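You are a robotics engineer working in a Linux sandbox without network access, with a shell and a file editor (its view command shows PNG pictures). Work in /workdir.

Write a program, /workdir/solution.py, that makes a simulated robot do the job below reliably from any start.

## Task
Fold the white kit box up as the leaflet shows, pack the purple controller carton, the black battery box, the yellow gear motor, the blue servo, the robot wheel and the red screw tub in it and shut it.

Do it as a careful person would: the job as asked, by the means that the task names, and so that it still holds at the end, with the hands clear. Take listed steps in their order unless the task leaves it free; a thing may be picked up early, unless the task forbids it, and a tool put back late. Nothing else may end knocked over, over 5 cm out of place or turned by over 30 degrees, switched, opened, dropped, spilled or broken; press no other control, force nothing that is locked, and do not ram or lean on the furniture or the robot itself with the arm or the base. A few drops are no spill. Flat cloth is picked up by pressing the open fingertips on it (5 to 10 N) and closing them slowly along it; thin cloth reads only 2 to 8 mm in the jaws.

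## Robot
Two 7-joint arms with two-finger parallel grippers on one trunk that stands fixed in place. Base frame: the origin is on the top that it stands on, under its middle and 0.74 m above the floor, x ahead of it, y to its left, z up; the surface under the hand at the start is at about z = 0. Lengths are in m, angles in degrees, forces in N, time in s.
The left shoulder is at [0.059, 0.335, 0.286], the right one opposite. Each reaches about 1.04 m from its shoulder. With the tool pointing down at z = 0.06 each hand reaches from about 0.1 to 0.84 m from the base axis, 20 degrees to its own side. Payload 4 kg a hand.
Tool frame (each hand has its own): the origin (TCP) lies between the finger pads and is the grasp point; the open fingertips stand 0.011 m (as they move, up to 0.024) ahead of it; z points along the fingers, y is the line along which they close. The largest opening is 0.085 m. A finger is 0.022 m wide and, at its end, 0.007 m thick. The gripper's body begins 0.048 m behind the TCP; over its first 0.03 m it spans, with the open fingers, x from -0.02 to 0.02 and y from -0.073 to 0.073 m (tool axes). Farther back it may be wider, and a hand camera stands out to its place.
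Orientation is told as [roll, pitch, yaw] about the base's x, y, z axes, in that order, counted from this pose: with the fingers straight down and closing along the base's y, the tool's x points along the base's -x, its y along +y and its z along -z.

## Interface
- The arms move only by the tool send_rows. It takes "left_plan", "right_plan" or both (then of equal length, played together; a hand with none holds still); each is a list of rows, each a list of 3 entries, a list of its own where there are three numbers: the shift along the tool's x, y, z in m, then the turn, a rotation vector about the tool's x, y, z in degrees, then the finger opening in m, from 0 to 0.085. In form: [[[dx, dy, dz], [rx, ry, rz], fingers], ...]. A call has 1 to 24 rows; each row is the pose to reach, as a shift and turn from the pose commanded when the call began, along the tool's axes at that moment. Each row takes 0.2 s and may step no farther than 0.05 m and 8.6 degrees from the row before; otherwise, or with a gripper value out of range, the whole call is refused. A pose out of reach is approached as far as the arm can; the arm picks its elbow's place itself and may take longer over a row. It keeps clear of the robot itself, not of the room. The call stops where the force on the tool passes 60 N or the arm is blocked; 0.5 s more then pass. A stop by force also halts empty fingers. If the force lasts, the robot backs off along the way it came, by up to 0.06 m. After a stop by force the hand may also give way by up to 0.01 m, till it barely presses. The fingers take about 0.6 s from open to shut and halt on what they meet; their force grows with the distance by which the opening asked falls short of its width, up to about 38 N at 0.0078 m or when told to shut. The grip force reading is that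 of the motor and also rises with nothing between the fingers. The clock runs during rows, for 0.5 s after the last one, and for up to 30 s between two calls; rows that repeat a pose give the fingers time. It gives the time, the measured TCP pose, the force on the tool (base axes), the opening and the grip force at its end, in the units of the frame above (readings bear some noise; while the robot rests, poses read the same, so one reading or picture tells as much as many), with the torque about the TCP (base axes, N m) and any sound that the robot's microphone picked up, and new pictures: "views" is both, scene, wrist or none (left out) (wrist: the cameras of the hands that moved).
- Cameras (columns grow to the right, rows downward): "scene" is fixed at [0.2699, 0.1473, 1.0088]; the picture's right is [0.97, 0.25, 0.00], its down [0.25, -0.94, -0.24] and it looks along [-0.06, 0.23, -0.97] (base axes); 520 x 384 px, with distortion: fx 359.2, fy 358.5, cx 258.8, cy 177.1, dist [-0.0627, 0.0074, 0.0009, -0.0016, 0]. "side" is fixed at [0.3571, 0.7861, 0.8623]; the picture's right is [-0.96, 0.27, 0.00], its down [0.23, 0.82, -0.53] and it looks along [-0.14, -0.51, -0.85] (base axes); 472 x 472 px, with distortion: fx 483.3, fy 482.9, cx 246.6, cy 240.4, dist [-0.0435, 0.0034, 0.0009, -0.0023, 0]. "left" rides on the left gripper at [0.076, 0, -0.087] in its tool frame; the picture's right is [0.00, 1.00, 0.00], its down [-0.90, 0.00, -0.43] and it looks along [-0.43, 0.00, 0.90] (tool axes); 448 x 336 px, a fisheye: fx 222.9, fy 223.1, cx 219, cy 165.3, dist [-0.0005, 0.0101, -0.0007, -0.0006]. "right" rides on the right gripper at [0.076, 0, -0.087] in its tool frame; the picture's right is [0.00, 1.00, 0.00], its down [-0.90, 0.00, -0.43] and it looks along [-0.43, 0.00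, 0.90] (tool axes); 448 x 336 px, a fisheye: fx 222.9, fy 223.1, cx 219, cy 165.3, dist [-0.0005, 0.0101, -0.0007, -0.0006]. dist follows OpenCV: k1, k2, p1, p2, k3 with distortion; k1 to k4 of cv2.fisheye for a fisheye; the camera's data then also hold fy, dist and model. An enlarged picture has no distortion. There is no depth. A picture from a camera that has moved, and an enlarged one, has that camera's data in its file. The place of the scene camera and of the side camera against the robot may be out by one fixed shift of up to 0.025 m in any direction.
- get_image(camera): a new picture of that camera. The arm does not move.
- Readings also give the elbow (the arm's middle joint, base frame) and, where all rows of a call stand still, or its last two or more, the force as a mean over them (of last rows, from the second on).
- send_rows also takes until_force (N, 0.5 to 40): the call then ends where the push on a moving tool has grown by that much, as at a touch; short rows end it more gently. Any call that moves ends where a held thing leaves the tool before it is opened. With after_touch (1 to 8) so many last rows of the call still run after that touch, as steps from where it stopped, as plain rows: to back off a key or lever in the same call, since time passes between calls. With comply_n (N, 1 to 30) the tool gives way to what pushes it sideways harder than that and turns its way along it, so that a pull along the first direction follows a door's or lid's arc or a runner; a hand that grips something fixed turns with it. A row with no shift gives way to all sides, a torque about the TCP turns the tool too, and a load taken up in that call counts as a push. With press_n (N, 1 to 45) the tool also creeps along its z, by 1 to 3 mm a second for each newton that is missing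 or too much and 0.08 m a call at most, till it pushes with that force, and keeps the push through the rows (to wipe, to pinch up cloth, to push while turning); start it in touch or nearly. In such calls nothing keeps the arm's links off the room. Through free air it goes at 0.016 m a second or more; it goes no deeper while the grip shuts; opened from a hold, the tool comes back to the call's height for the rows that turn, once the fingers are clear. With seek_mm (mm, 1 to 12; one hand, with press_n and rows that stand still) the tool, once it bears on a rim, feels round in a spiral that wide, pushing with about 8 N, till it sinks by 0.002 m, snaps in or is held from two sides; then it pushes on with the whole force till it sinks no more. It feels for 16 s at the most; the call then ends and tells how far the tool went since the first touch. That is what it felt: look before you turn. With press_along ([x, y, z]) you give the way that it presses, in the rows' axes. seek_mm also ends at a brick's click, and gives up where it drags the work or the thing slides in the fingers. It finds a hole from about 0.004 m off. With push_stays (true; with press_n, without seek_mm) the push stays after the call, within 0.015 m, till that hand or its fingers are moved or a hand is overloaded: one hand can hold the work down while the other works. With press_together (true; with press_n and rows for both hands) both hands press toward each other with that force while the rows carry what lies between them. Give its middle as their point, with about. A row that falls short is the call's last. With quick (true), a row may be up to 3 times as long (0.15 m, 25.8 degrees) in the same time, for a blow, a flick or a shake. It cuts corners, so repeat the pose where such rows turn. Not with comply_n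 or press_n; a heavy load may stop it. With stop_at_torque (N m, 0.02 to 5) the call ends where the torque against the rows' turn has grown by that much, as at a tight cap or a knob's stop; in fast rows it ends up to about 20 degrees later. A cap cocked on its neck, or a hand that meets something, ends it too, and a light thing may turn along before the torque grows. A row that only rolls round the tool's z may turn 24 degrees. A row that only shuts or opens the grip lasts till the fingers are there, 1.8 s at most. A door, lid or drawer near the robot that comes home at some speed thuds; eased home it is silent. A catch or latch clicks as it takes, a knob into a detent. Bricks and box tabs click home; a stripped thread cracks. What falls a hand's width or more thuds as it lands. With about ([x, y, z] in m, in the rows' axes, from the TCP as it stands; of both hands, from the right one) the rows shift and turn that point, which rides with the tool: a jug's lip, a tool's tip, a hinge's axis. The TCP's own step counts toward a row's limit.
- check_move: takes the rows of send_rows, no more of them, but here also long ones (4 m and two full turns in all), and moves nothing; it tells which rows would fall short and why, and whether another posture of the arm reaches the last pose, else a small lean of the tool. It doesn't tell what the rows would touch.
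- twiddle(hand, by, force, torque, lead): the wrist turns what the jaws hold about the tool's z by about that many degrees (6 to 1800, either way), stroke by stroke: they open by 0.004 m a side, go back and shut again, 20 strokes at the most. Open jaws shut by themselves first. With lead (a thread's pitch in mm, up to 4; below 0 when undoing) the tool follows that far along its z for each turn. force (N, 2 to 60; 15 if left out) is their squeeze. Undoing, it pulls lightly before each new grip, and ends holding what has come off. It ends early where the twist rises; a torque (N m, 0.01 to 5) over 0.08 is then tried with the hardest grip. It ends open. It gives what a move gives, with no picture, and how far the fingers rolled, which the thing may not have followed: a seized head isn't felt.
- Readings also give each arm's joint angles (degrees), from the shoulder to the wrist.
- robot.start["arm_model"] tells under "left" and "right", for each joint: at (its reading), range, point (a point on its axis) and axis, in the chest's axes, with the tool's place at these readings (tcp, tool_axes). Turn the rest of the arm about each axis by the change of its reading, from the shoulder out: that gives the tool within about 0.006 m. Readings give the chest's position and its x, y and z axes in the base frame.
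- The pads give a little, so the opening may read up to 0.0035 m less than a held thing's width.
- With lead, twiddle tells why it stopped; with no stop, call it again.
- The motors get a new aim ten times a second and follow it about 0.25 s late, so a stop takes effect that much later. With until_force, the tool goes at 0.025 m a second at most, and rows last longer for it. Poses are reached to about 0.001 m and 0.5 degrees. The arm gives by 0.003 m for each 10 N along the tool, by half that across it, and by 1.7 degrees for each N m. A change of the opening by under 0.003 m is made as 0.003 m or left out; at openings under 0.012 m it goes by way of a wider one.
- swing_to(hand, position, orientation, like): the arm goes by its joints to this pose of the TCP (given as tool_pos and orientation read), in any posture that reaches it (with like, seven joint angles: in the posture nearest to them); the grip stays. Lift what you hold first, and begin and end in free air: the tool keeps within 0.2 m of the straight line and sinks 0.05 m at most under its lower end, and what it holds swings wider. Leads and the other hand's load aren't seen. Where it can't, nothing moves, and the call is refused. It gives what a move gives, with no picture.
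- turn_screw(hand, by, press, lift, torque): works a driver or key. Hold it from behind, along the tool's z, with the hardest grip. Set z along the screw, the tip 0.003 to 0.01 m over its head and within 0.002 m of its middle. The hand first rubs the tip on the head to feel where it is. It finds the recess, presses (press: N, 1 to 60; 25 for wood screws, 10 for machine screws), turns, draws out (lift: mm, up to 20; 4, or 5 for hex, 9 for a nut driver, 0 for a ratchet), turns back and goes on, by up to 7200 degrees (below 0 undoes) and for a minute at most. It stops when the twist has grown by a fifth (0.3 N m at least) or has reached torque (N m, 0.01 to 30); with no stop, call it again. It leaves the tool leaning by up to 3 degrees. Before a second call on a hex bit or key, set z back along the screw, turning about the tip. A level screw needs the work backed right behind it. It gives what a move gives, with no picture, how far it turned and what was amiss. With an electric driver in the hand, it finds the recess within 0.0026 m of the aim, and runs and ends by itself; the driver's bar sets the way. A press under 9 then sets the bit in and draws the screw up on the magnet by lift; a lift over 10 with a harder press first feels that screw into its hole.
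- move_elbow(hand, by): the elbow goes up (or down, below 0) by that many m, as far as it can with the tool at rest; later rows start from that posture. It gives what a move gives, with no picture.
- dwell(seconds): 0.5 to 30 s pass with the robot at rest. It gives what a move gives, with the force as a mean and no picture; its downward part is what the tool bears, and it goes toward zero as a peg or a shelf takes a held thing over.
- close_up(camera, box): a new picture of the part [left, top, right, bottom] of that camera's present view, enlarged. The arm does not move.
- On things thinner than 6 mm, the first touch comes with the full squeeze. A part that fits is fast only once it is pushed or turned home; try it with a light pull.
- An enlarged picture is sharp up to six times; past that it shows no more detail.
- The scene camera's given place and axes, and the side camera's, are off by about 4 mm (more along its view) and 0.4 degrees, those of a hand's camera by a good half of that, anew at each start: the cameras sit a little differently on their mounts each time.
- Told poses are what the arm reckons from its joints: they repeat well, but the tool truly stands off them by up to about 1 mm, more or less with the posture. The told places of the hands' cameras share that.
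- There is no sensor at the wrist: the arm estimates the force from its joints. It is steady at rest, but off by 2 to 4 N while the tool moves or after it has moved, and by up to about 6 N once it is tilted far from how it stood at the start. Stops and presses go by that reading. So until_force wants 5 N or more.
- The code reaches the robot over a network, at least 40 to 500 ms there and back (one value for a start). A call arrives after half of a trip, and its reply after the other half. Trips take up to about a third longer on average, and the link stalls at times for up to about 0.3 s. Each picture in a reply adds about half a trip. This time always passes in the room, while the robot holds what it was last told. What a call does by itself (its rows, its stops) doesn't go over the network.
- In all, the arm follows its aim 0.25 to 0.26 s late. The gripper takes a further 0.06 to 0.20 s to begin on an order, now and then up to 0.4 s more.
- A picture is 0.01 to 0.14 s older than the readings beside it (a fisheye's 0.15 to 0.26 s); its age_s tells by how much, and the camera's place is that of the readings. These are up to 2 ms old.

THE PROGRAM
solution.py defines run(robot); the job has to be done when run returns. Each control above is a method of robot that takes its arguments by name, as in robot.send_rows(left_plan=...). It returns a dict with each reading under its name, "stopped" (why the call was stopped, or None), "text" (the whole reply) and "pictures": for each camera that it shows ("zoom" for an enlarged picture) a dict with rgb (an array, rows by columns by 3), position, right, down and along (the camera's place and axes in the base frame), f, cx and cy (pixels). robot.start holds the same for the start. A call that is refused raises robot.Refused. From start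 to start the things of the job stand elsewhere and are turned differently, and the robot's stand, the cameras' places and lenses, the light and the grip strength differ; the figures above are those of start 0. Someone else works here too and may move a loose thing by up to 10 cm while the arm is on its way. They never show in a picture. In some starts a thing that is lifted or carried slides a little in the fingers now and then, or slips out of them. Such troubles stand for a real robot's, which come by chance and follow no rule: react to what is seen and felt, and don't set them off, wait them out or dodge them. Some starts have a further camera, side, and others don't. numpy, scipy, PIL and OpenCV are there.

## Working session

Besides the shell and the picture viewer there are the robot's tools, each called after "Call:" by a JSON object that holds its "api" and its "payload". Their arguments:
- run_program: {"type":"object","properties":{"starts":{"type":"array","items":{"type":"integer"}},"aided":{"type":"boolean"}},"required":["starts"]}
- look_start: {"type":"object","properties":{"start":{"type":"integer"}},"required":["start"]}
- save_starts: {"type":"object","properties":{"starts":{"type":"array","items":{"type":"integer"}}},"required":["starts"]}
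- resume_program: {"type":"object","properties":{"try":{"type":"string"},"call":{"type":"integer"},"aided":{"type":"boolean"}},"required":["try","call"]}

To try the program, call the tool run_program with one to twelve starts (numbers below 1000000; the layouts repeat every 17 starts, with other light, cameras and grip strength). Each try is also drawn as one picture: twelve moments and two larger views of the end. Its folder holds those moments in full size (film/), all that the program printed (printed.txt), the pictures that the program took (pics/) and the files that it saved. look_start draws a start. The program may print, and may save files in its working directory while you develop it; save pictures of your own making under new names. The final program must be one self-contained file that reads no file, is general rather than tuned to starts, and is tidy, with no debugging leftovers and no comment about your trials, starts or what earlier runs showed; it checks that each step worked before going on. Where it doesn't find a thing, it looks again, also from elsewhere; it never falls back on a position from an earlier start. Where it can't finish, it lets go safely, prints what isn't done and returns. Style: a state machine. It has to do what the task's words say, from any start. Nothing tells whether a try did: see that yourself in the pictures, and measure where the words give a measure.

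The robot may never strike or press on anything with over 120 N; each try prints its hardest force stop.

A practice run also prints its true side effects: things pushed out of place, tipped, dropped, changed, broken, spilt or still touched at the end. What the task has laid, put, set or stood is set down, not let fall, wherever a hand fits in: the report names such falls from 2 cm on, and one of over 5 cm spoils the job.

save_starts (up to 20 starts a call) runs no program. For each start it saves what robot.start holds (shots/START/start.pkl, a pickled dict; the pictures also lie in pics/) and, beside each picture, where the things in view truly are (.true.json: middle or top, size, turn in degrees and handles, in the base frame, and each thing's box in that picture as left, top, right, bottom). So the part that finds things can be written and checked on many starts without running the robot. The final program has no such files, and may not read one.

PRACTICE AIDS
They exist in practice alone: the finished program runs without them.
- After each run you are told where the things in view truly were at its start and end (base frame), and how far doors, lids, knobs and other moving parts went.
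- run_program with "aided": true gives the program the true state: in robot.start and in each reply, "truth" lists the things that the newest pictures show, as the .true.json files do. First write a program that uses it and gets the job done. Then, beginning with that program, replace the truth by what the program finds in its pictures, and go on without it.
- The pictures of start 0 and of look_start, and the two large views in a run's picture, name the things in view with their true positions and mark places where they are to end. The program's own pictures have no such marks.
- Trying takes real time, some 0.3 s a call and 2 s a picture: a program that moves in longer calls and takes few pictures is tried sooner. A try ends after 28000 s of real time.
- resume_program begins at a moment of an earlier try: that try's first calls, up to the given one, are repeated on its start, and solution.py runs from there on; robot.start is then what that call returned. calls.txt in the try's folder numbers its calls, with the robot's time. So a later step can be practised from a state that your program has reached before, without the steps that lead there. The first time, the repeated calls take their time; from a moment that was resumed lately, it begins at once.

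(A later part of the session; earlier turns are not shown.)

Call:
{"api": "run_program", "payload": {"starts": [34,39,42,43,45,46,47,50], "aided": true}}

```text
start 34: the program ran to its end; ended at 925 s after 361 calls; force stops 2, the hardest at 60 N; side effects: kit box flap is still touched; picture: runs/055_start34/film.png
truly, at the start (base frame, m): white kit box middle [0.23, 0.247, 0.001], turned 134.0 degrees; purple controller carton middle [0.495, 0.463, 0.013], turned -139.0 degrees; white kit box inside top [0.229, 0.246, 0.002], turned 134.0 degrees; black battery box middle [0.428, 0.405, 0.013], turned -142.0 degrees; yellow gear motor middle [0.446, 0.52, 0.014], turned -138.0 degrees; blue servo middle [0.38, 0.462, 0.012], turned -141.0 degrees; robot wheel middle [0.397, 0.578, 0.013], turned -137.0 degrees; red screw tub middle [0.33, 0.521, 0.014], turned -140.0 degrees; box leaflet middle [0.326, -0.022, 0.133], turned -143.0 degrees; goods tray middle [0.413, 0.492, 0.005], turned -140.0 degrees; white kit box left side middle [0.319, 0.155, 0.001], turned to 0.0 degrees (shut 90.0, open 0.0); white kit box left back ear middle [0.246, 0.086, 0.001], turned to 0.0 degrees (shut 90.0, open 0.0); white kit box left front ear middle [0.392, 0.226, 0.001], turned to -0.0 degrees (shut 90.0, open 0.0); white kit box left lid wing middle [0.167, 0.022, 0.001], turned to 0.0 degrees (shut 90.0, open 0.0); white kit box inner wall middle [0.345, 0.357, 0.001], turned to -0.0 degrees (shut 90.0, open 0.0); white kit box wall top middle [0.324, 0.337, 0.001], turned to -0.0 degrees (shut 90.0, open 0.0)
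truly, at the end (base frame, m): white kit box middle [0.27, 0.234, 0.018], turned 118.0 degrees; purple controller carton middle [0.495, 0.463, 0.013], turned -139.0 degrees; white kit box inside top [0.269, 0.233, 0.02], turned 118.0 degrees; black battery box middle [0.428, 0.405, 0.013], turned -142.0 degrees; yellow gear motor middle [0.446, 0.52, 0.014], turned -138.0 degrees; blue servo middle [0.38, 0.462, 0.012], turned -141.0 degrees; robot wheel middle [0.397, 0.578, 0.013], turned -137.0 degrees; red screw tub middle [0.33, 0.521, 0.014], turned -140.0 degrees; white kit box left front ear middle [0.381, 0.202, 0.032], turned to 79.9 degrees (shut 90.0, open 0.0); white kit box right front ear middle [0.305, 0.345, 0.033], turned to 80.1 degrees (shut 90.0, open 0.0); white kit box inner wall middle [0.37, 0.287, 0.051], turned to -6.5 degrees (shut 90.0, open 0.0); white kit box left side middle [0.326, 0.142, 0.043], turned to 75.1 degrees (shut 90.0, open 0.0); white kit box wall top middle [0.376, 0.291, 0.024], turned to 87.5 degrees (shut 90.0, open 0.0); white kit box right side middle [0.224, 0.333, 0.043], turned to 72.7 degrees (shut 90.0, open 0.0); white kit box front wall middle [0.356, 0.28, 0.011], turned to 36.3 degrees (shut 90.0, open 0.0); white kit box left back ear middle [0.253, 0.134, 0.067], turned to 91.5 degrees (shut 90.0, open 0.0)
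truly, parts that move: white kit box left side turns from 90 (shut) to 0 (open) degrees: 0 at the start, 0 to 164.2 on the way, 75.1 at the end; white kit box left back ear turns from 90 (shut) to 0 (open) degrees: 0 at the start, -79.2 to 172 on the way, 91.5 at the end; white kit box left front ear turns from 90 (shut) to 0 (open) degrees: -0 at the start, -73.6 to 172 on the way, 79.9 at the end; white kit box left lid wing turns from 90 (shut) to 0 (open) degrees: 0 at the start, 0 to 0 on the way, 0 at the end; white kit box inner wall turns from 90 (shut) to 0 (open) degrees: -0 at the start, -35.4 to 110 on the way, -6.5 at the end; white kit box wall top turns from 90 (shut) to 0 (open) degrees: -0 at the start, -0 to 153.7 on the way, 87.5 at the end; white kit box right front ear turns from 90 (shut) to 0 (open) degrees: -0 at the start, -75.8 to 172 on the way, 80.1 at the end; white kit box front wall turns from 90 (shut) to 0 (open) degrees: -0 at the start, -0.1 to 87.4 on the way, 36.3 at the end

start 39: the program ran to its end; ended at 1393 s after 629 calls; force stops 0; side effects: none; picture: runs/055_start39/film.png
truly, at the start (base frame, m): white kit box middle [0.138, 0.11, 0.001], turned 126.0 degrees; purple controller carton middle [0.389, 0.397, 0.013], turned -139.0 degrees; white kit box inside top [0.137, 0.109, 0.002], turned 126.0 degrees; black battery box middle [0.322, 0.341, 0.013], turned -142.0 degrees; yellow gear motor middle [0.34, 0.455, 0.014], turned -138.0 degrees; blue servo middle [0.274, 0.397, 0.012], turned -141.0 degrees; robot wheel middle [0.291, 0.514, 0.013], turned -137.0 degrees; red screw tub middle [0.224, 0.457, 0.014], turned -140.0 degrees; box leaflet middle [0.319, -0.067, 0.133], turned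 -143.0 degrees; white kit box left front ear middle [0.295, 0.067, 0.001], turned to -0.0 degrees (shut 90.0, open 0.0); white kit box left side middle [0.213, 0.007, 0.001], turned to 0.0 degrees (shut 90.0, open 0.0); white kit box inner wall middle [0.266, 0.203, 0.001], turned to -0.0 degrees (shut 90.0, open 0.0); white kit box wall top middle [0.243, 0.186, 0.001], turned to -0.0 degrees (shut 90.0, open 0.0); white kit box front wall middle [0.22, 0.169, 0.001], turned to -0.0 degrees (shut 90.0, open 0.0); yellow polishing cloth middle [0.554, 0.238, 0.018], its own corners [[0.592, 0.172, 0.001], [0.662, 0.221, 0.007], [0.478, 0.282, 0.001], [0.459, 0.156, 0.001]], 29% lying open; white kit box left back ear middle [0.131, -0.052, 0.001], turned to 0.0 degrees (shut 90.0, open 0.0)
truly, at the end (base frame, m): white kit box inside top [0.055, 0.156, 0.002], turned 88.0 degrees; white kit box wall top middle [0.129, 0.153, 0.054], turned to 84.6 degrees (shut 90.0, open 0.0); white kit box front wall middle [0.131, 0.153, 0.028], turned to 89.5 degrees (shut 90.0, open 0.0); white kit box inner wall middle [0.126, 0.154, 0.028], turned to 94.5 degrees (shut 90.0, open 0.0); white kit box lid flap middle [0.124, 0.154, 0.027], turned to 88.8 degrees (shut 90.0, open 0.0); white kit box lid middle [0.053, 0.157, 0.052], turned to 91.4 degrees (shut 90.0, open 0.0); white kit box right lid wing middle [0.06, 0.253, 0.031], turned to 92.1 degrees (shut 90.0, open 0.0); white kit box left lid wing middle [0.052, 0.06, 0.031], turned to 92.4 degrees (shut 90.0, open 0.0); white kit box back wall middle [-0.018, 0.159, 0.028], turned to 90.3 degrees (shut 90.0, open 0.0); white kit box right side middle [0.06, 0.258, 0.028], turned to 89.3 degrees (shut 90.0, open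 0.0); white kit box left side middle [0.052, 0.055, 0.028], turned to 89.3 degrees (shut 90.0, open 0.0); box leaflet middle [0.319, -0.067, 0.133], turned -143.0 degrees; goods tray middle [0.307, 0.427, 0.005], turned -140.0 degrees; yellow polishing cloth middle [0.554, 0.238, 0.018], its own corners [[0.592, 0.172, 0.001], [0.662, 0.221, 0.007], [0.478, 0.282, 0.001], [0.459, 0.156, 0.001]], 29% lying open
truly, parts that move: white kit box left front ear turns from 90 (shut) to 0 (open) degrees: -0 at the start, -75.8 to 172 on the way, 89.6 at the end; white kit box left side turns from 90 (shut) to 0 (open) degrees: 0 at the start, 0 to 165.1 on the way, 89.3 at the end; white kit box inner wall turns from 90 (shut) to 0 (open) degrees: -0 at the start, -0 to 132.4 on the way, 94.5 at the end; white kit box wall top turns from 90 (shut) to 0 (open) degrees: -0 at the start, -0 to 89.5 on the way, 84.6 at the end; white kit box front wall turns from 90 (shut) to 0 (open) degrees: -0 at the start, -0 to 90.5 on the way, 89.5 at the end; white kit box left back ear turns from 90 (shut) to 0 (open) degrees: 0 at the start, -82 to 172 on the way, 89.6 at the end; white kit box right front ear turns from 90 (shut) to 0 (open) degrees: -0 at the start, -73 to 172 on the way, 89.6 at the end; white kit box right side turns from 90 (shut) to 0 (open) degrees: 0 at the start, 0 to 164.1 on the way, 89.3 at the end

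start 42: the program ran to its end; ended at 798 s after 451 calls; force stops 0; side effects: kit box front is still touched; kit box roll is still touched; kit box inner is still touched; picture: runs/055_start42/film.png
truly, at the start (base frame, m): white kit box middle [0.221, 0.224, 0.001], turned 140.0 degrees; purple controller carton middle [0.465, 0.456, 0.013], turned -147.0 degrees; white kit box inside top [0.22, 0.223, 0.002], turned 140.0 degrees; black battery box middle [0.39, 0.41, 0.013], turned -150.0 degrees; yellow gear motor middle [0.425, 0.521, 0.014], turned -146.0 degrees; blue servo middle [0.352, 0.473, 0.012], turned -149.0 degrees; robot wheel middle [0.386, 0.585, 0.013], turned -145.0 degrees; red screw tub middle [0.311, 0.539, 0.014], turned -148.0 degrees; box leaflet middle [0.375, -0.018, 0.133], turned -135.0 degrees; goods tray middle [0.388, 0.498, 0.005], turned -148.0 degrees; white kit box left side middle [0.318, 0.141, 0.001], turned to 0.0 degrees (shut 90.0, open 0.0); white kit box left back ear middle [0.253, 0.065, 0.001], turned to 0.0 degrees (shut 90.0, open 0.0); white kit box left front ear middle [0.384, 0.219, 0.001], turned to -0.0 degrees (shut 90.0, open 0.0); white kit box left lid wing middle [0.18, -0.007, 0.001], turned to 0.0 degrees (shut 90.0, open 0.0); white kit box back wall middle [0.155, 0.146, 0.001], turned to -0.0 degrees (shut 90.0, open 0.0); white kit box front wall middle [0.286, 0.301, 0.001], turned to -0.0 degrees (shut 90.0, open 0.0)
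truly, at the end (base frame, m): white kit box middle [0.331, 0.21, 0.166], turned 81.0 degrees; purple controller carton middle [0.465, 0.456, 0.013], turned -147.0 degrees; white kit box inside top [0.331, 0.212, 0.165], turned 81.0 degrees; black battery box middle [0.421, 0.396, 0.013], turned -137.0 degrees; yellow gear motor middle [0.425, 0.521, 0.014], turned -146.0 degrees; blue servo middle [0.352, 0.473, 0.012], turned -149.0 degrees; robot wheel middle [0.386, 0.585, 0.013], turned -145.0 degrees; red screw tub middle [0.311, 0.539, 0.014], turned -148.0 degrees; white kit box inner wall middle [0.222, 0.142, 0.213], turned to 95.8 degrees (shut 90.0, open 0.0); white kit box wall top middle [0.246, 0.131, 0.216], turned to -3.5 degrees (shut 90.0, open 0.0); white kit box front wall middle [0.259, 0.153, 0.203], turned to -25.9 degrees (shut 90.0, open 0.0); white kit box right front ear middle [0.263, 0.229, 0.244], turned to 90.7 degrees (shut 90.0, open 0.0); white kit box right side middle [0.323, 0.278, 0.246], turned to 88.0 degrees (shut 90.0, open 0.0); white kit box left front ear middle [0.251, 0.161, 0.114], turned to 92.6 degrees (shut 90.0, open 0.0); box leaflet middle [0.356, -0.04, 0.133], turned -132.0 degrees; white kit box left side middle [0.307, 0.18, 0.066], turned to 84.2 degrees (shut 90.0, open 0.0)
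truly, parts that move: white kit box left side turns from 90 (shut) to 0 (open) degrees: 0 at the start, 0 to 164.6 on the way, 84.2 at the end; white kit box left back ear turns from 90 (shut) to 0 (open) degrees: 0 at the start, -80.7 to 172 on the way, 92.8 at the end; white kit box left front ear turns from 90 (shut) to 0 (open) degrees: -0 at the start, -74.4 to 172.1 on the way, 92.6 at the end; white kit box left lid wing turns from 90 (shut) to 0 (open) degrees: 0 at the start, 0 to 0.2 on the way, 0.2 at the end; white kit box back wall turns from 90 (shut) to 0 (open) degrees: -0 at the start, -6.6 to 1.2 on the way, -6.6 at the end; white kit box front wall turns from 90 (shut) to 0 (open) degrees: -0 at the start, -25.9 to 88.4 on the way, -25.9 at the end; white kit box wall top turns from 90 (shut) to 0 (open) degrees: -0 at the start, -4 to 21.6 on the way, -3.5 at the end; white kit box inner wall turns from 90 (shut) to 0 (open) degrees: -0 at the start, -0.1 to 128 on the way, 95.8 at the end

start 43: the program ran to its end; ended at 1254 s after 497 calls; force stops 0; side effects: kit box flap is still touched; picture: runs/055_start43/film.png
truly, at the start (base frame, m): white kit box middle [0.204, 0.225, 0.001], turned 144.0 degrees; purple controller carton middle [0.475, 0.446, 0.013], turned -140.0 degrees; white kit box inside top [0.203, 0.224, 0.002], turned 144.0 degrees; black battery box middle [0.407, 0.39, 0.013], turned -143.0 degrees; yellow gear motor middle [0.427, 0.504, 0.014], turned -139.0 degrees; blue servo middle [0.36, 0.447, 0.012], turned -142.0 degrees; robot wheel middle [0.379, 0.563, 0.013], turned -138.0 degrees; red screw tub middle [0.31, 0.507, 0.014], turned -141.0 degrees; box leaflet middle [0.382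, 0.031, 0.133], turned -125.0 degrees; goods tray middle [0.393, 0.477, 0.005], turned -141.0 degrees; white kit box left side middle [0.307, 0.149, 0.001], turned to 0.0 degrees (shut 90.0, open 0.0); white kit box left back ear middle [0.247, 0.069, 0.001], turned to 0.0 degrees (shut 90.0, open 0.0); white kit box inner wall middle [0.298, 0.353, 0.001], turned to -0.0 degrees (shut 90.0, open 0.0); white kit box wall top middle [0.281, 0.33, 0.001], turned to -0.0 degrees (shut 90.0, open 0.0); white kit box left front ear middle [0.367, 0.231, 0.001], turned to -0.0 degrees (shut 90.0, open 0.0); white kit box left lid wing middle [0.179, -0.008, 0.001], turned to 0.0 degrees (shut 90.0, open 0.0)
truly, at the end (base frame, m): white kit box middle [0.443, 0.435, 0.044], turned 134.0 degrees; purple controller carton middle [0.475, 0.446, 0.013], turned -140.0 degrees; white kit box inside top [0.442, 0.434, 0.044], turned 134.0 degrees; black battery box middle [0.421, 0.414, 0.013], turned -150.0 degrees; yellow gear motor middle [0.427, 0.504, 0.014], turned -139.0 degrees; blue servo middle [0.358, 0.467, 0.012], turned -167.0 degrees; robot wheel middle [0.379, 0.563, 0.013], turned -138.0 degrees; red screw tub middle [0.311, 0.507, 0.014], turned -141.0 degrees; white kit box lid flap middle [0.267, 0.263, 0.114], turned to 36.8 degrees (shut 90.0, open 0.0); white kit box lid middle [0.314, 0.309, 0.052], turned to 42.6 degrees (shut 90.0, open 0.0); white kit box wall top middle [0.478, 0.471, 0.119], turned to 91.4 degrees (shut 90.0, open 0.0); white kit box left lid wing middle [0.388, 0.246, 0.072], turned to 93.3 degrees (shut 90.0, open 0.0); white kit box front wall middle [0.487, 0.478, 0.095], turned to 89.5 degrees (shut 90.0, open 0.0); white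 kit box inner wall middle [0.483, 0.475, 0.093], turned to 87.8 degrees (shut 90.0, open 0.0); white kit box right side middle [0.366, 0.501, 0.068], turned to 89.8 degrees (shut 90.0, open 0.0); white kit box right lid wing middle [0.253, 0.384, 0.07], turned to 93.1 degrees (shut 90.0, open 0.0)
truly, parts that move: white kit box left side turns from 90 (shut) to 0 (open) degrees: 0 at the start, 0 to 164.7 on the way, 89.4 at the end; white kit box left back ear turns from 90 (shut) to 0 (open) degrees: 0 at the start, -80.9 to 172 on the way, 93.5 at the end; white kit box inner wall turns from 90 (shut) to 0 (open) degrees: -0 at the start, -0 to 131.8 on the way, 87.8 at the end; white kit box wall top turns from 90 (shut) to 0 (open) degrees: -0 at the start, -0 to 93 on the way, 91.4 at the end; white kit box left front ear turns from 90 (shut) to 0 (open) degrees: -0 at the start, -74.3 to 172 on the way, 89.6 at the end; white kit box left lid wing turns from 90 (shut) to 0 (open) degrees: 0 at the start, 0 to 172 on the way, 93.3 at the end; white kit box front wall turns from 90 (shut) to 0 (open) degrees: -0 at the start, -8.6 to 90.5 on the way, 89.5 at the end; white kit box right front ear turns from 90 (shut) to 0 (open) degrees: -0 at the start, -51.4 to 172 on the way, 89.6 at the end

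start 45: the program ran to its end; ended at 617 s after 267 calls; force stops 0; side effects: none; picture: runs/055_start45/film.png
truly, at the start (base frame, m): white kit box middle [0.219, 0.214, 0.001], turned 124.0 degrees; purple controller carton middle [0.482, 0.481, 0.013], turned -143.0 degrees; white kit box inside top [0.218, 0.213, 0.002], turned 124.0 degrees; black battery box middle [0.411, 0.43, 0.013], turned -146.0 degrees; yellow gear motor middle [0.438, 0.543, 0.014], turned -142.0 degrees; blue servo middle [0.367, 0.49, 0.012], turned -145.0 degrees; robot wheel middle [0.393, 0.605, 0.013], turned -141.0 degrees; red screw tub middle [0.322, 0.553, 0.014], turned -144.0 degrees; box leaflet middle [0.381, -0.032, 0.133], turned -130.0 degrees; goods tray middle [0.402, 0.517, 0.005], turned -144.0 degrees; white kit box left side middle [0.291, 0.108, 0.001], turned to 0.0 degrees (shut 90.0, open 0.0); white kit box left front ear middle [0.374, 0.166, 0.001], turned to -0.0 degrees (shut 90.0, open 0.0); white kit box left back ear middle [0.208, 0.052, 0.001], turned to 0.0 degrees (shut 90.0, open 0.0); white kit box inner wall middle [0.349, 0.303, 0.001], turned to -0.0 degrees (shut 90.0, open 0.0); white kit box wall top middle [0.326, 0.287, 0.001], turned to -0.0 degrees (shut 90.0, open 0.0); white kit box right front ear middle [0.231, 0.376, 0.001], turned to -0.0 degrees (shut 90.0, open 0.0)
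truly, at the end (base frame, m): white kit box middle [0.165, 0.181, 0.001], turned -11.0 degrees; purple controller carton middle [0.482, 0.481, 0.013], turned -143.0 degrees; white kit box inside top [0.165, 0.183, 0.002], turned -11.0 degrees; black battery box middle [0.411, 0.43, 0.013], turned -146.0 degrees; yellow gear motor middle [0.438, 0.543, 0.014], turned -142.0 degrees; blue servo middle [0.367, 0.49, 0.012], turned -145.0 degrees; robot wheel middle [0.393, 0.605, 0.013], turned -141.0 degrees; red screw tub middle [0.322, 0.553, 0.014], turned -144.0 degrees; white kit box right back ear middle [0.25, 0.236, 0.028], turned to 93.8 degrees (shut 90.0, open 0.0); white kit box right front ear middle [0.222, 0.099, 0.028], turned to 93.7 degrees (shut 90.0, open 0.0); white kit box left front ear middle [0.08, 0.126, 0.028], turned to 92.1 degrees (shut 90.0, open 0.0); white kit box back wall middle [0.184, 0.281, 0.001], turned to 0.1 degrees (shut 90.0, open 0.0); white kit box left back ear middle [0.106, 0.265, 0.028], turned to 93.1 degrees (shut 90.0, open 0.0); white kit box front wall middle [0.145, 0.082, 0.001], turned to 0.2 degrees (shut 90.0, open 0.0); white kit box wall top middle [0.14, 0.054, 0.001], turned to -0.4 degrees (shut 90.0, open 0.0); white kit box right side middle [0.264, 0.162, 0.028], turned to 89.1 degrees (shut 90.0, open 0.0)
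truly, parts that move: white kit box left side turns from 90 (shut) to 0 (open) degrees: 0 at the start, 0 to 164.8 on the way, 88.6 at the end; white kit box left front ear turns from 90 (shut) to 0 (open) degrees: -0 at the start, -75 to 172 on the way, 92.1 at the end; white kit box left back ear turns from 90 (shut) to 0 (open) degrees: 0 at the start, -81.9 to 172 on the way, 93.1 at the end; white kit box inner wall turns from 90 (shut) to 0 (open) degrees: -0 at the start, -0.7 to 0.2 on the way, -0 at the end; white kit box wall top turns from 90 (shut) to 0 (open) degrees: -0 at the start, -0.9 to -0 on the way, -0.4 at the end; white kit box right front ear turns from 90 (shut) to 0 (open) degrees: -0 at the start, -76.3 to 172 on the way, 93.7 at the end; white kit box left lid wing turns from 90 (shut) to 0 (open) degrees: 0 at the start, 0 to 0.1 on the way, 0.1 at the end; white kit box front wall turns from 90 (shut) to 0 (open) degrees: -0 at the start, -0 to 0.8 on the way, 0.2 at the end

start 46: the program ran to its end; ended at 809 s after 395 calls; force stops 0; side effects: none; picture: runs/055_start46/film.png
truly, at the start (base frame, m): white kit box middle [0.108, 0.122, 0.001], turned 124.0 degrees; purple controller carton middle [0.405, 0.376, 0.013], turned -133.0 degrees; white kit box inside top [0.107, 0.121, 0.002], turned 124.0 degrees; black battery box middle [0.344, 0.313, 0.013], turned -136.0 degrees; yellow gear motor middle [0.35, 0.429, 0.014], turned -132.0 degrees; blue servo middle [0.291, 0.364, 0.012], turned -135.0 degrees; robot wheel middle [0.295, 0.482, 0.013], turned -131.0 degrees; red screw tub middle [0.234, 0.418, 0.014], turned -134.0 degrees; box leaflet middle [0.257, -0.102, 0.133], turned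 -146.0 degrees; white kit box left front ear middle [0.264, 0.073, 0.001], turned to -0.0 degrees (shut 90.0, open 0.0); goods tray middle [0.32, 0.397, 0.005], turned -134.0 degrees; white kit box left side middle [0.18, 0.016, 0.001], turned to 0.0 degrees (shut 90.0, open 0.0); white kit box inner wall middle [0.24, 0.211, 0.001], turned to -0.0 degrees (shut 90.0, open 0.0); white kit box wall top middle [0.216, 0.195, 0.001], turned to -0.0 degrees (shut 90.0, open 0.0); white kit box front wall middle [0.192, 0.179, 0.001], turned to -0.0 degrees (shut 90.0, open 0.0); yellow polishing cloth middle [0.554, 0.238, 0.018], its own corners [[0.592, 0.172, 0.001], [0.662, 0.221, 0.007], [0.478, 0.282, 0.001], [0.459, 0.156, 0.001]], 29% lying open
truly, at the end (base frame, m): white kit box middle [-0.149, 0.048, 0.001], turned 91.0 degrees; purple controller carton middle [0.405, 0.376, 0.013], turned -133.0 degrees; white kit box inside top [-0.15, 0.048, 0.002], turned 91.0 degrees; black battery box middle [0.344, 0.313, 0.013], turned -136.0 degrees; yellow gear motor middle [0.35, 0.429, 0.014], turned -132.0 degrees; blue servo middle [0.291, 0.364, 0.012], turned -135.0 degrees; robot wheel middle [0.295, 0.482, 0.013], turned -131.0 degrees; red screw tub middle [0.234, 0.418, 0.014], turned -134.0 degrees; white kit box right lid wing middle [-0.353, 0.142, 0.022], turned to 92.1 degrees (shut 90.0, open 0.0); white kit box left lid wing middle [-0.349, -0.073, 0.001], turned to 0.5 degrees (shut 90.0, open 0.0); white kit box lid middle [-0.348, 0.045, 0.001], turned to 0.0 degrees (shut 90.0, open 0.0); white kit box lid flap middle [-0.428, 0.044, 0.021], turned to 64.2 degrees (shut 90.0, open 0.0); white kit box right back ear middle [-0.222, 0.12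, 0.027], turned to 90.2 degrees (shut 90.0, open 0.0); white kit box back wall middle [-0.25, 0.047, 0.001], turned to -0.0 degrees (shut 90.0, open 0.0); white kit box left back ear middle [-0.219, -0.026, 0.027], turned to 93.0 degrees (shut 90.0, open 0.0); white kit box right side middle [-0.151, 0.149, 0.028], turned to 89.8 degrees (shut 90.0, open 0.0)
truly, parts that move: white kit box left front ear turns from 90 (shut) to 0 (open) degrees: -0 at the start, -76.3 to 172.1 on the way, 89.6 at the end; white kit box left side turns from 90 (shut) to 0 (open) degrees: 0 at the start, 0 to 165.3 on the way, 89.8 at the end; white kit box inner wall turns from 90 (shut) to 0 (open) degrees: -0 at the start, -0.1 to 105.3 on the way, 83.6 at the end; white kit box wall top turns from 90 (shut) to 0 (open) degrees: -0 at the start, -0.1 to 99.2 on the way, 95.6 at the end; white kit box front wall turns from 90 (shut) to 0 (open) degrees: -0 at the start, -0.1 to 90 on the way, 89.5 at the end; white kit box right front ear turns from 90 (shut) to 0 (open) degrees: -0 at the start, -73.3 to 172 on the way, 89.6 at the end; white kit box right side turns from 90 (shut) to 0 (open) degrees: 0 at the start, 0 to 164.2 on the way, 89.8 at the end; white kit box back wall turns from 90 (shut) to 0 (open) degrees: -0 at the start, -3.1 to 0.4 on the way, -0 at the end

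start 47: the program ran to its end; ended at 378 s after 188 calls; force stops 0; side effects: none; picture: runs/055_start47/film.png
truly, at the start (base frame, m): white kit box middle [0.116, 0.126, 0.001], turned 113.0 degrees; purple controller carton middle [0.416, 0.439, 0.013], turned -118.0 degrees; white kit box inside top [0.115, 0.125, 0.002], turned 113.0 degrees; black battery box middle [0.373, 0.362, 0.013], turned -121.0 degrees; yellow gear motor middle [0.35, 0.476, 0.014], turned -117.0 degrees; blue servo middle [0.308, 0.398, 0.012], turned -120.0 degrees; robot wheel middle [0.283, 0.513, 0.013], turned -116.0 degrees; red screw tub middle [0.24, 0.436, 0.014], turned -119.0 degrees; box leaflet middle [0.365, -0.054, 0.133], turned -135.0 degrees; goods tray middle [0.328, 0.437, 0.005], turned -119.0 degrees; white kit box left front ear middle [0.259, 0.048, 0.001], turned to -0.0 degrees (shut 90.0, open 0.0); white kit box inner wall middle [0.263, 0.187, 0.001], turned to -0.0 degrees (shut 90.0, open 0.0); white kit box wall top middle [0.236, 0.176, 0.001], turned to -0.0 degrees (shut 90.0, open 0.0); white kit box front wall middle [0.21, 0.165, 0.001], turned to -0.0 degrees (shut 90.0, open 0.0); white kit box left side middle [0.166, 0.008, 0.001], turned to 0.0 degrees (shut 90.0, open 0.0); yellow polishing cloth middle [0.554, 0.238, 0.018], its own corners [[0.592, 0.172, 0.001], [0.662, 0.221, 0.007], [0.478, 0.282, 0.001], [0.459, 0.156, 0.001]], 29% lying open
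truly, at the end (base frame, m): white kit box middle [0.089, 0.347, 0.001], turned 44.0 degrees; purple controller carton middle [0.416, 0.439, 0.013], turned -118.0 degrees; white kit box inside top [0.088, 0.347, 0.002], turned 44.0 degrees; black battery box middle [0.373, 0.362, 0.013], turned -121.0 degrees; yellow gear motor middle [0.35, 0.476, 0.014], turned -117.0 degrees; blue servo middle [0.308, 0.398, 0.012], turned -120.0 degrees; robot wheel middle [0.283, 0.513, 0.013], turned -116.0 degrees; red screw tub middle [0.24, 0.436, 0.014], turned -119.0 degrees; white kit box right back ear middle [0.093, 0.448, 0.029], turned to 93.6 degrees (shut 90.0, open 0.0); white kit box left front ear middle [0.087, 0.246, 0.028], turned to 93.9 degrees (shut 90.0, open 0.0); white kit box right side middle [0.162, 0.418, 0.028], turned to 87.7 degrees (shut 90.0, open 0.0); white kit box front wall middle [0.16, 0.274, 0.001], turned to 0.3 degrees (shut 90.0, open 0.0); white kit box right front ear middle [0.191, 0.347, 0.028], turned to 92.4 degrees (shut 90.0, open 0.0); white kit box wall top middle [0.18, 0.254, 0.001], turned to -0.0 degrees (shut 90.0, open 0.0); white kit box inner wall middle [0.2, 0.233, 0.001], turned to -0.0 degrees (shut 90.0, open 0.0); white kit box back wall middle [0.018, 0.419, 0.001], turned to -1.3 degrees (shut 90.0, open 0.0)
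truly, parts that move: white kit box left front ear turns from 90 (shut) to 0 (open) degrees: -0 at the start, -76.3 to 172 on the way, 93.9 at the end; white kit box inner wall turns from 90 (shut) to 0 (open) degrees: -0 at the start, -0 to -0 on the way, -0 at the end; white kit box wall top turns from 90 (shut) to 0 (open) degrees: -0 at the start, -0 to -0 on the way, -0 at the end; white kit box front wall turns from 90 (shut) to 0 (open) degrees: -0 at the start, -0.2 to 0.3 on the way, 0.3 at the end; white kit box left side turns from 90 (shut) to 0 (open) degrees: 0 at the start, 0 to 165.3 on the way, 88.3 at the end; white kit box left back ear turns from 90 (shut) to 0 (open) degrees: 0 at the start, -82 to 172 on the way, 94.4 at the end; white kit box back wall turns from 90 (shut) to 0 (open) degrees: -0 at the start, -1.6 to 0.5 on the way, -1.3 at the end; white kit box right side turns from 90 (shut) to 0 (open) degrees: 0 at the start, 0 to 164.8 on the way, 87.7 at the end

start 50: the program ran to its end; ended at 1249 s after 559 calls; force stops 0; side effects: none; picture: runs/055_start50/film.png
truly, at the start (base frame, m): white kit box middle [0.209, 0.176, 0.001], turned 139.0 degrees; purple controller carton middle [0.471, 0.452, 0.013], turned -145.0 degrees; white kit box inside top [0.208, 0.175, 0.002], turned 139.0 degrees; black battery box middle [0.398, 0.403, 0.013], turned -148.0 degrees; yellow gear motor middle [0.428, 0.515, 0.014], turned -144.0 degrees; blue servo middle [0.356, 0.464, 0.012], turned -147.0 degrees; robot wheel middle [0.386, 0.578, 0.013], turned -143.0 degrees; red screw tub middle [0.313, 0.529, 0.014], turned -146.0 degrees; box leaflet middle [0.384, -0.043, 0.133], turned -135.0 degrees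; goods tray middle [0.392, 0.49, 0.005], turned -146.0 degrees; white kit box left side middle [0.306, 0.093, 0.001], turned to 0.0 degrees (shut 90.0, open 0.0); white kit box left back ear middle [0.24, 0.017, 0.001], turned to 0.0 degrees (shut 90.0, open 0.0); white kit box left front ear middle [0.372, 0.17, 0.001], turned to -0.0 degrees (shut 90.0, open 0.0); white kit box left lid wing middle [0.167, -0.054, 0.001], turned to 0.0 degrees (shut 90.0, open 0.0); white kit box inner wall middle [0.312, 0.297, 0.001], turned to -0.0 degrees (shut 90.0, open 0.0); white kit box wall top middle [0.294, 0.275, 0.001], turned to -0.0 degrees (shut 90.0, open 0.0)
truly, at the end (base frame, m): white kit box middle [0.347, 0.258, 0.001], turned 143.0 degrees; purple controller carton middle [0.323, 0.309, 0.011], turned 53.0 degrees; white kit box inside top [0.347, 0.257, 0.002], turned 143.0 degrees; black battery box middle [0.368, 0.204, 0.011], turned 53.0 degrees; yellow gear motor middle [0.352, 0.271, 0.012], turned -126.0 degrees; blue servo middle [0.289, 0.265, 0.01], turned 55.0 degrees; robot wheel middle [0.399, 0.251, 0.011], turned 142.0 degrees; red screw tub middle [0.328, 0.224, 0.012], turned -78.0 degrees; white kit box wall top middle [0.391, 0.316, 0.054], turned to 90.4 degrees (shut 90.0, open 0.0); white kit box front wall middle [0.393, 0.318, 0.028], turned to 89.5 degrees (shut 90.0, open 0.0); white kit box lid flap middle [0.387, 0.311, 0.031], turned to 87.5 degrees (shut 90.0, open 0.0); white kit box inner wall middle [0.39, 0.314, 0.028], turned to 88.8 degrees (shut 90.0, open 0.0); white kit box left front ear middle [0.448, 0.272, 0.027], turned to 89.6 degrees (shut 90.0, open 0.0); white kit box right front ear middle [0.334, 0.359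, 0.028], turned to 89.6 degrees (shut 90.0, open 0.0); white kit box lid middle [0.344, 0.254, 0.054], turned to 92.4 degrees (shut 90.0, open 0.0); goods tray middle [0.392, 0.49, 0.005], turned -146.0 degrees
truly, parts that move: white kit box left side turns from 90 (shut) to 0 (open) degrees: 0 at the start, 0 to 164.7 on the way, 89.8 at the end; white kit box left back ear turns from 90 (shut) to 0 (open) degrees: 0 at the start, -81.5 to 172 on the way, 92.3 at the end; white kit box left front ear turns from 90 (shut) to 0 (open) degrees: -0 at the start, -74.7 to 172 on the way, 89.6 at the end; white kit box left lid wing turns from 90 (shut) to 0 (open) degrees: 0 at the start, 0 to 172 on the way, 92.7 at the end; white kit box inner wall turns from 90 (shut) to 0 (open) degrees: -0 at the start, -0 to 103.8 on the way, 88.8 at the end; white kit box wall top turns from 90 (shut) to 0 (open) degrees: -0 at the start, -0 to 99.4 on the way, 90.4 at the end; white kit box back wall turns from 90 (shut) to 0 (open) degrees: -0 at the start, -0.4 to 90.5 on the way, 89.6 at the end; white kit box front wall turns from 90 (shut) to 0 (open) degrees: -0 at the start, -0 to 90.5 on the way, 89.5 at the end
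```

```bash
cd /workdir && ls && wc -l src/*
```

```text
C.sh
F.sh
L.sh
R.sh
S.sh
base.py
dev.py
devmodel.py
devroom.py
e1.py
e10.py
e11.py
e12.py
e13.py
e14.py
e15.py
e16.py
e17.py
e18.py
e19.py
e2.py
e20.py
e21.py
e22.py
e23.py
e24.py
e25.py
e26.py
e27.py
e2b.py
e3.py
e4.py
e5.py
e6.py
e7.py
e8.py
e9.py
ed.py
geo0.py
ld.py
lib.py
mk.sh
mos.py
o1.txt
o2.txt
p1.py
p2.py
pic.py
pics
q1.py
q2.py
q3.py
q4.py
q5.py
q6.py
q7.py
q8.py
q9.py
rooms
rooms.py
runs
s1.py
s2.py
s3.py
s4.py
sheet.py
shots
sim.py
solution.py
src
src_bak1
src_bak2
src_bak3
src_bak4
src_bak5
src_bak6
start0
t1.py
t2.py
t3.py
t4.py
t5.py
t6.py
t7.py
top.py
v
v1.py
v10.py
v11.py
v12.py
v2.py
v3.py
v4.py
v5.py
v6.py
v7.py
v8.py
v9.py
   195 src/10_geometry.py
   398 src/20_planner.py
   335 src/30_strokes.py
    81 src/33_steps.py
   185 src/35_placing.py
   284 src/37_pictures.py
   151 src/38_tracking.py
   199 src/39_room.py
   165 src/40_motion.py
   473 src/50_job.py
  2466 total
```

```bash
cd /workdir && cat src/10_geometry.py
```

```text
import collections
import copy
import itertools
import re

import cv2
import numpy as np
from scipy import ndimage, optimize, sparse, spatial
from scipy.spatial.transform import Rotation

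# ---------------------------------------------------------------- geometry

X, Y, Z = np.eye(3)
TOOL_DOWN = np.diag([-1.0, 1.0, -1.0])
HANDS = ("left", "right")
OTHER = {"left": "right", "right": "left"}


class Trouble(Exception):
    """A step did not work out."""


def vec(*values):
    return np.array(values, float)


def unit(v):
    return v / np.maximum(np.linalg.norm(v, axis=-1, keepdims=True), 1e-12)


def dot(a, b):
    return np.sum(a * b, -1)


def turn(axis, degrees):
    return Rotation.from_rotvec(unit(np.asarray(axis, float)) * np.radians(degrees)).as_matrix()


def wrap(degrees, period=360.0):
    return (degrees + period / 2) % period - period / 2


def polar(radius, degrees):
    return radius * np.cos(np.radians(degrees)), radius * np.sin(np.radians(degrees))


class Frame:
    """A rigid placement: origin and axes (columns) in the parent's frame."""

    def __init__(self, origin=(0, 0, 0), axes=np.eye(3)):
        self.origin, self.axes = np.array(origin, float), np.array(axes, float)

    @classmethod
    def on_table(cls, x, y, yaw):
        return cls((x, y, 0), turn(Z, yaw))

    @property
    def yaw(self):
        return np.degrees(np.arctan2(self.axes[1, 0], self.axes[0, 0]))

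    def __call__(self, points):
        return np.asarray(points, float) @ self.axes.T + self.origin

    def local(self, points):
        return (np.asarray(points, float) - self.origin) @ self.axes

    def __matmul__(self, other):
        return Frame(self(other.origin), self.axes @ other.axes)

    def moved(self, dx, dy, dyaw=0.0):
        return self @ Frame.on_table(dx, dy, dyaw)


class Block:
    """An obstacle: a box between two corners of a frame."""

    def __init__(self, frame, low, high):
        low, high = np.minimum(low, high), np.maximum(low, high)
        self.frame, self.half = Frame(frame((low + high) / 2), frame.axes), (high - low) / 2

    def distance(self, points):
        d = np.abs(self.frame.local(points)) - self.half
        out = np.maximum(d, 0)
        return np.sqrt(np.einsum("...i,...i", out, out)) + np.minimum(d.max(-1), 0)


class Post:
    """An obstacle: an upright cylinder."""

    def __init__(self, x, y, radius, foot, top):
        self.x, self.y, self.radius, self.foot, self.top = x, y, radius, foot, top

    def distance(self, points):
        a = np.hypot(points[..., 0] - self.x, points[..., 1] - self.y) - self.radius
        b = np.maximum(points[..., 2] - self.top, self.foot - points[..., 2])
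        return np.hypot(np.maximum(a, 0), np.maximum(b, 0)) + np.minimum(np.maximum(a, b), 0)


def clearance(obstacles, points, radii=0.0):
    """The least distance of spheres (last but one axis) from the obstacles."""
    least = np.full(points.shape[:-2], 1.0)
    for obstacle in obstacles:
        least = np.minimum(least, (obstacle.distance(points) - radii).min(-1, initial=1.0))
    return least


# ---------------------------------------------------------------- the blank
# Box frame: origin under the middle of the floor, x to the box's right, y towards the lid.

CARD = 0.0016
HALF_X, HALF_Y, HEIGHT = 0.101, 0.0745, 0.054


class Panel:
    """A piece of the blank: its parent, a point of its crease, the way it lies from there, its outline (mm)."""

    def __init__(self, parent, crease, outward, outline):
        self.parent = parent
        self.outline = np.c_[np.array(outline, float) / 1000, np.full(len(outline), CARD / 2)]
        self.outward = vec(*outward, 0)
        self.crease = vec(crease[0] / 1000, crease[1] / 1000, CARD / 2)
        self.length = ((self.outline - self.crease) @ self.outward).max()
        self.hinge = Frame(self.crease * (1, 1, 0), np.c_[self.outward, np.cross(Z, self.outward), Z])

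    def bend(self, degrees):
        axes = turn(np.cross(self.outward, Z), degrees)
        return Frame(self.crease - axes @ self.crease, axes)


def mirrored(half):
    return half + [(-x, y) for x, y in reversed(half)]


def blank_panels():
    panels = {
        "floor": Panel(None, (0, 0), (1, 0), mirrored([(101, -74.8), (101, 74.3)])),
        "front wall": Panel("floor", (0, -74.8), (0, -1), mirrored([(102, -74.8), (102, -127.8)])),
        "wall top": Panel("front wall", (0, -127.8), (0, -1), mirrored([(99, -127.8), (99, -132.6)])),
        "inner wall": Panel("wall top", (0, -132.6), (0, -1), mirrored(
            [(99, -132.6), (96, -184.7), (74, -184.7), (72, -186.7), (41, -186.7), (39, -184.7)])),
        "back wall": Panel("floor", (0, 74.3), (0, 1), mirrored([(101.7, 74.3), (101.7, 127.7)])),
        "lid": Panel("back wall", (0, 127.7), (0, 1), mirrored([(97.3, 127.7), (97.3, 269.7)])),
        "tuck flap": Panel("lid", (0, 269.7), (0, 1), mirrored([(93.3, 269.7), (81.6, 315)])),
    }
    side = [(101, -72.5), (154.2, -72.5), (154.2, 72.5), (101, 72.5)]
    ear = [(103.4, 72.2), (152.6, 72.2), (152.6, 112.8), (142.8, 132.4), (103.4, 132.4)]
    wing = [(97.3, 134.3), (107.3, 136.8), (116.8, 143.2), (125, 153), (134.2, 167.3), (143.2, 184.8),
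            (143.2, 248), (97.3, 266.3)]
    for name, s in (("left", -1), ("right", 1)):
        panels[name + " side"] = Panel("floor", (s * 101, 0), (s, 0), [(s * x, y) for x, y in side])
        for end, e in (("front", -1), ("back", 1)):
            panels[f"{name} {end} ear"] = Panel(name + " side", (s * 128, e * 72.2), (0, e),
                                                [(s * x, e * y) for x, y in ear])
        panels[name + " wing"] = Panel("lid", (s * 97.3, 216.5), (s, 0), [(s * x, y) for x, y in wing])
    return panels


PANELS = blank_panels()
FLOOR_CORNERS = PANELS["floor"].outline


def panel_frames(box, folds):
    """Where each panel is, for the box's frame and its creases' angles."""
    frames = {None: box}
    for name, panel in PANELS.items():
        frames[name] = frames[panel.parent] @ panel.bend(folds.get(name, 0.0))
    return frames


def standing_blocks(box, folds, but=(), lowest=0.01):
    """The panels that are off the table, as obstacles."""
    frames = panel_frames(box, folds)
    return [Block(frames[name], panel.outline.min(0) - CARD / 2, panel.outline.max(0) + CARD / 2)
            for name, panel in PANELS.items()
            if name not in but and frames[name](panel.outline)[:, 2].max() > lowest]


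def dense_outline(outline, step):
    ends = np.roll(outline, -1, 0)
    counts = np.ceil(np.linalg.norm(ends - outline, axis=1) / step).astype(int)
    return np.concatenate([np.linspace(a, b, n, endpoint=False) for a, b, n in zip(outline, ends, counts)])


RIMS = {name: dense_outline(panel.outline, 0.02) for name, panel in PANELS.items()}


def carried_by(name, creases):
    return name is not None and (name in creases or carried_by(PANELS[name].parent, creases))


def rim_points(box, folds, moved_by=("floor",)):
    frames = panel_frames(box, folds)
    return np.concatenate([frames[name](rim) for name, rim in RIMS.items() if carried_by(name, moved_by)])
```

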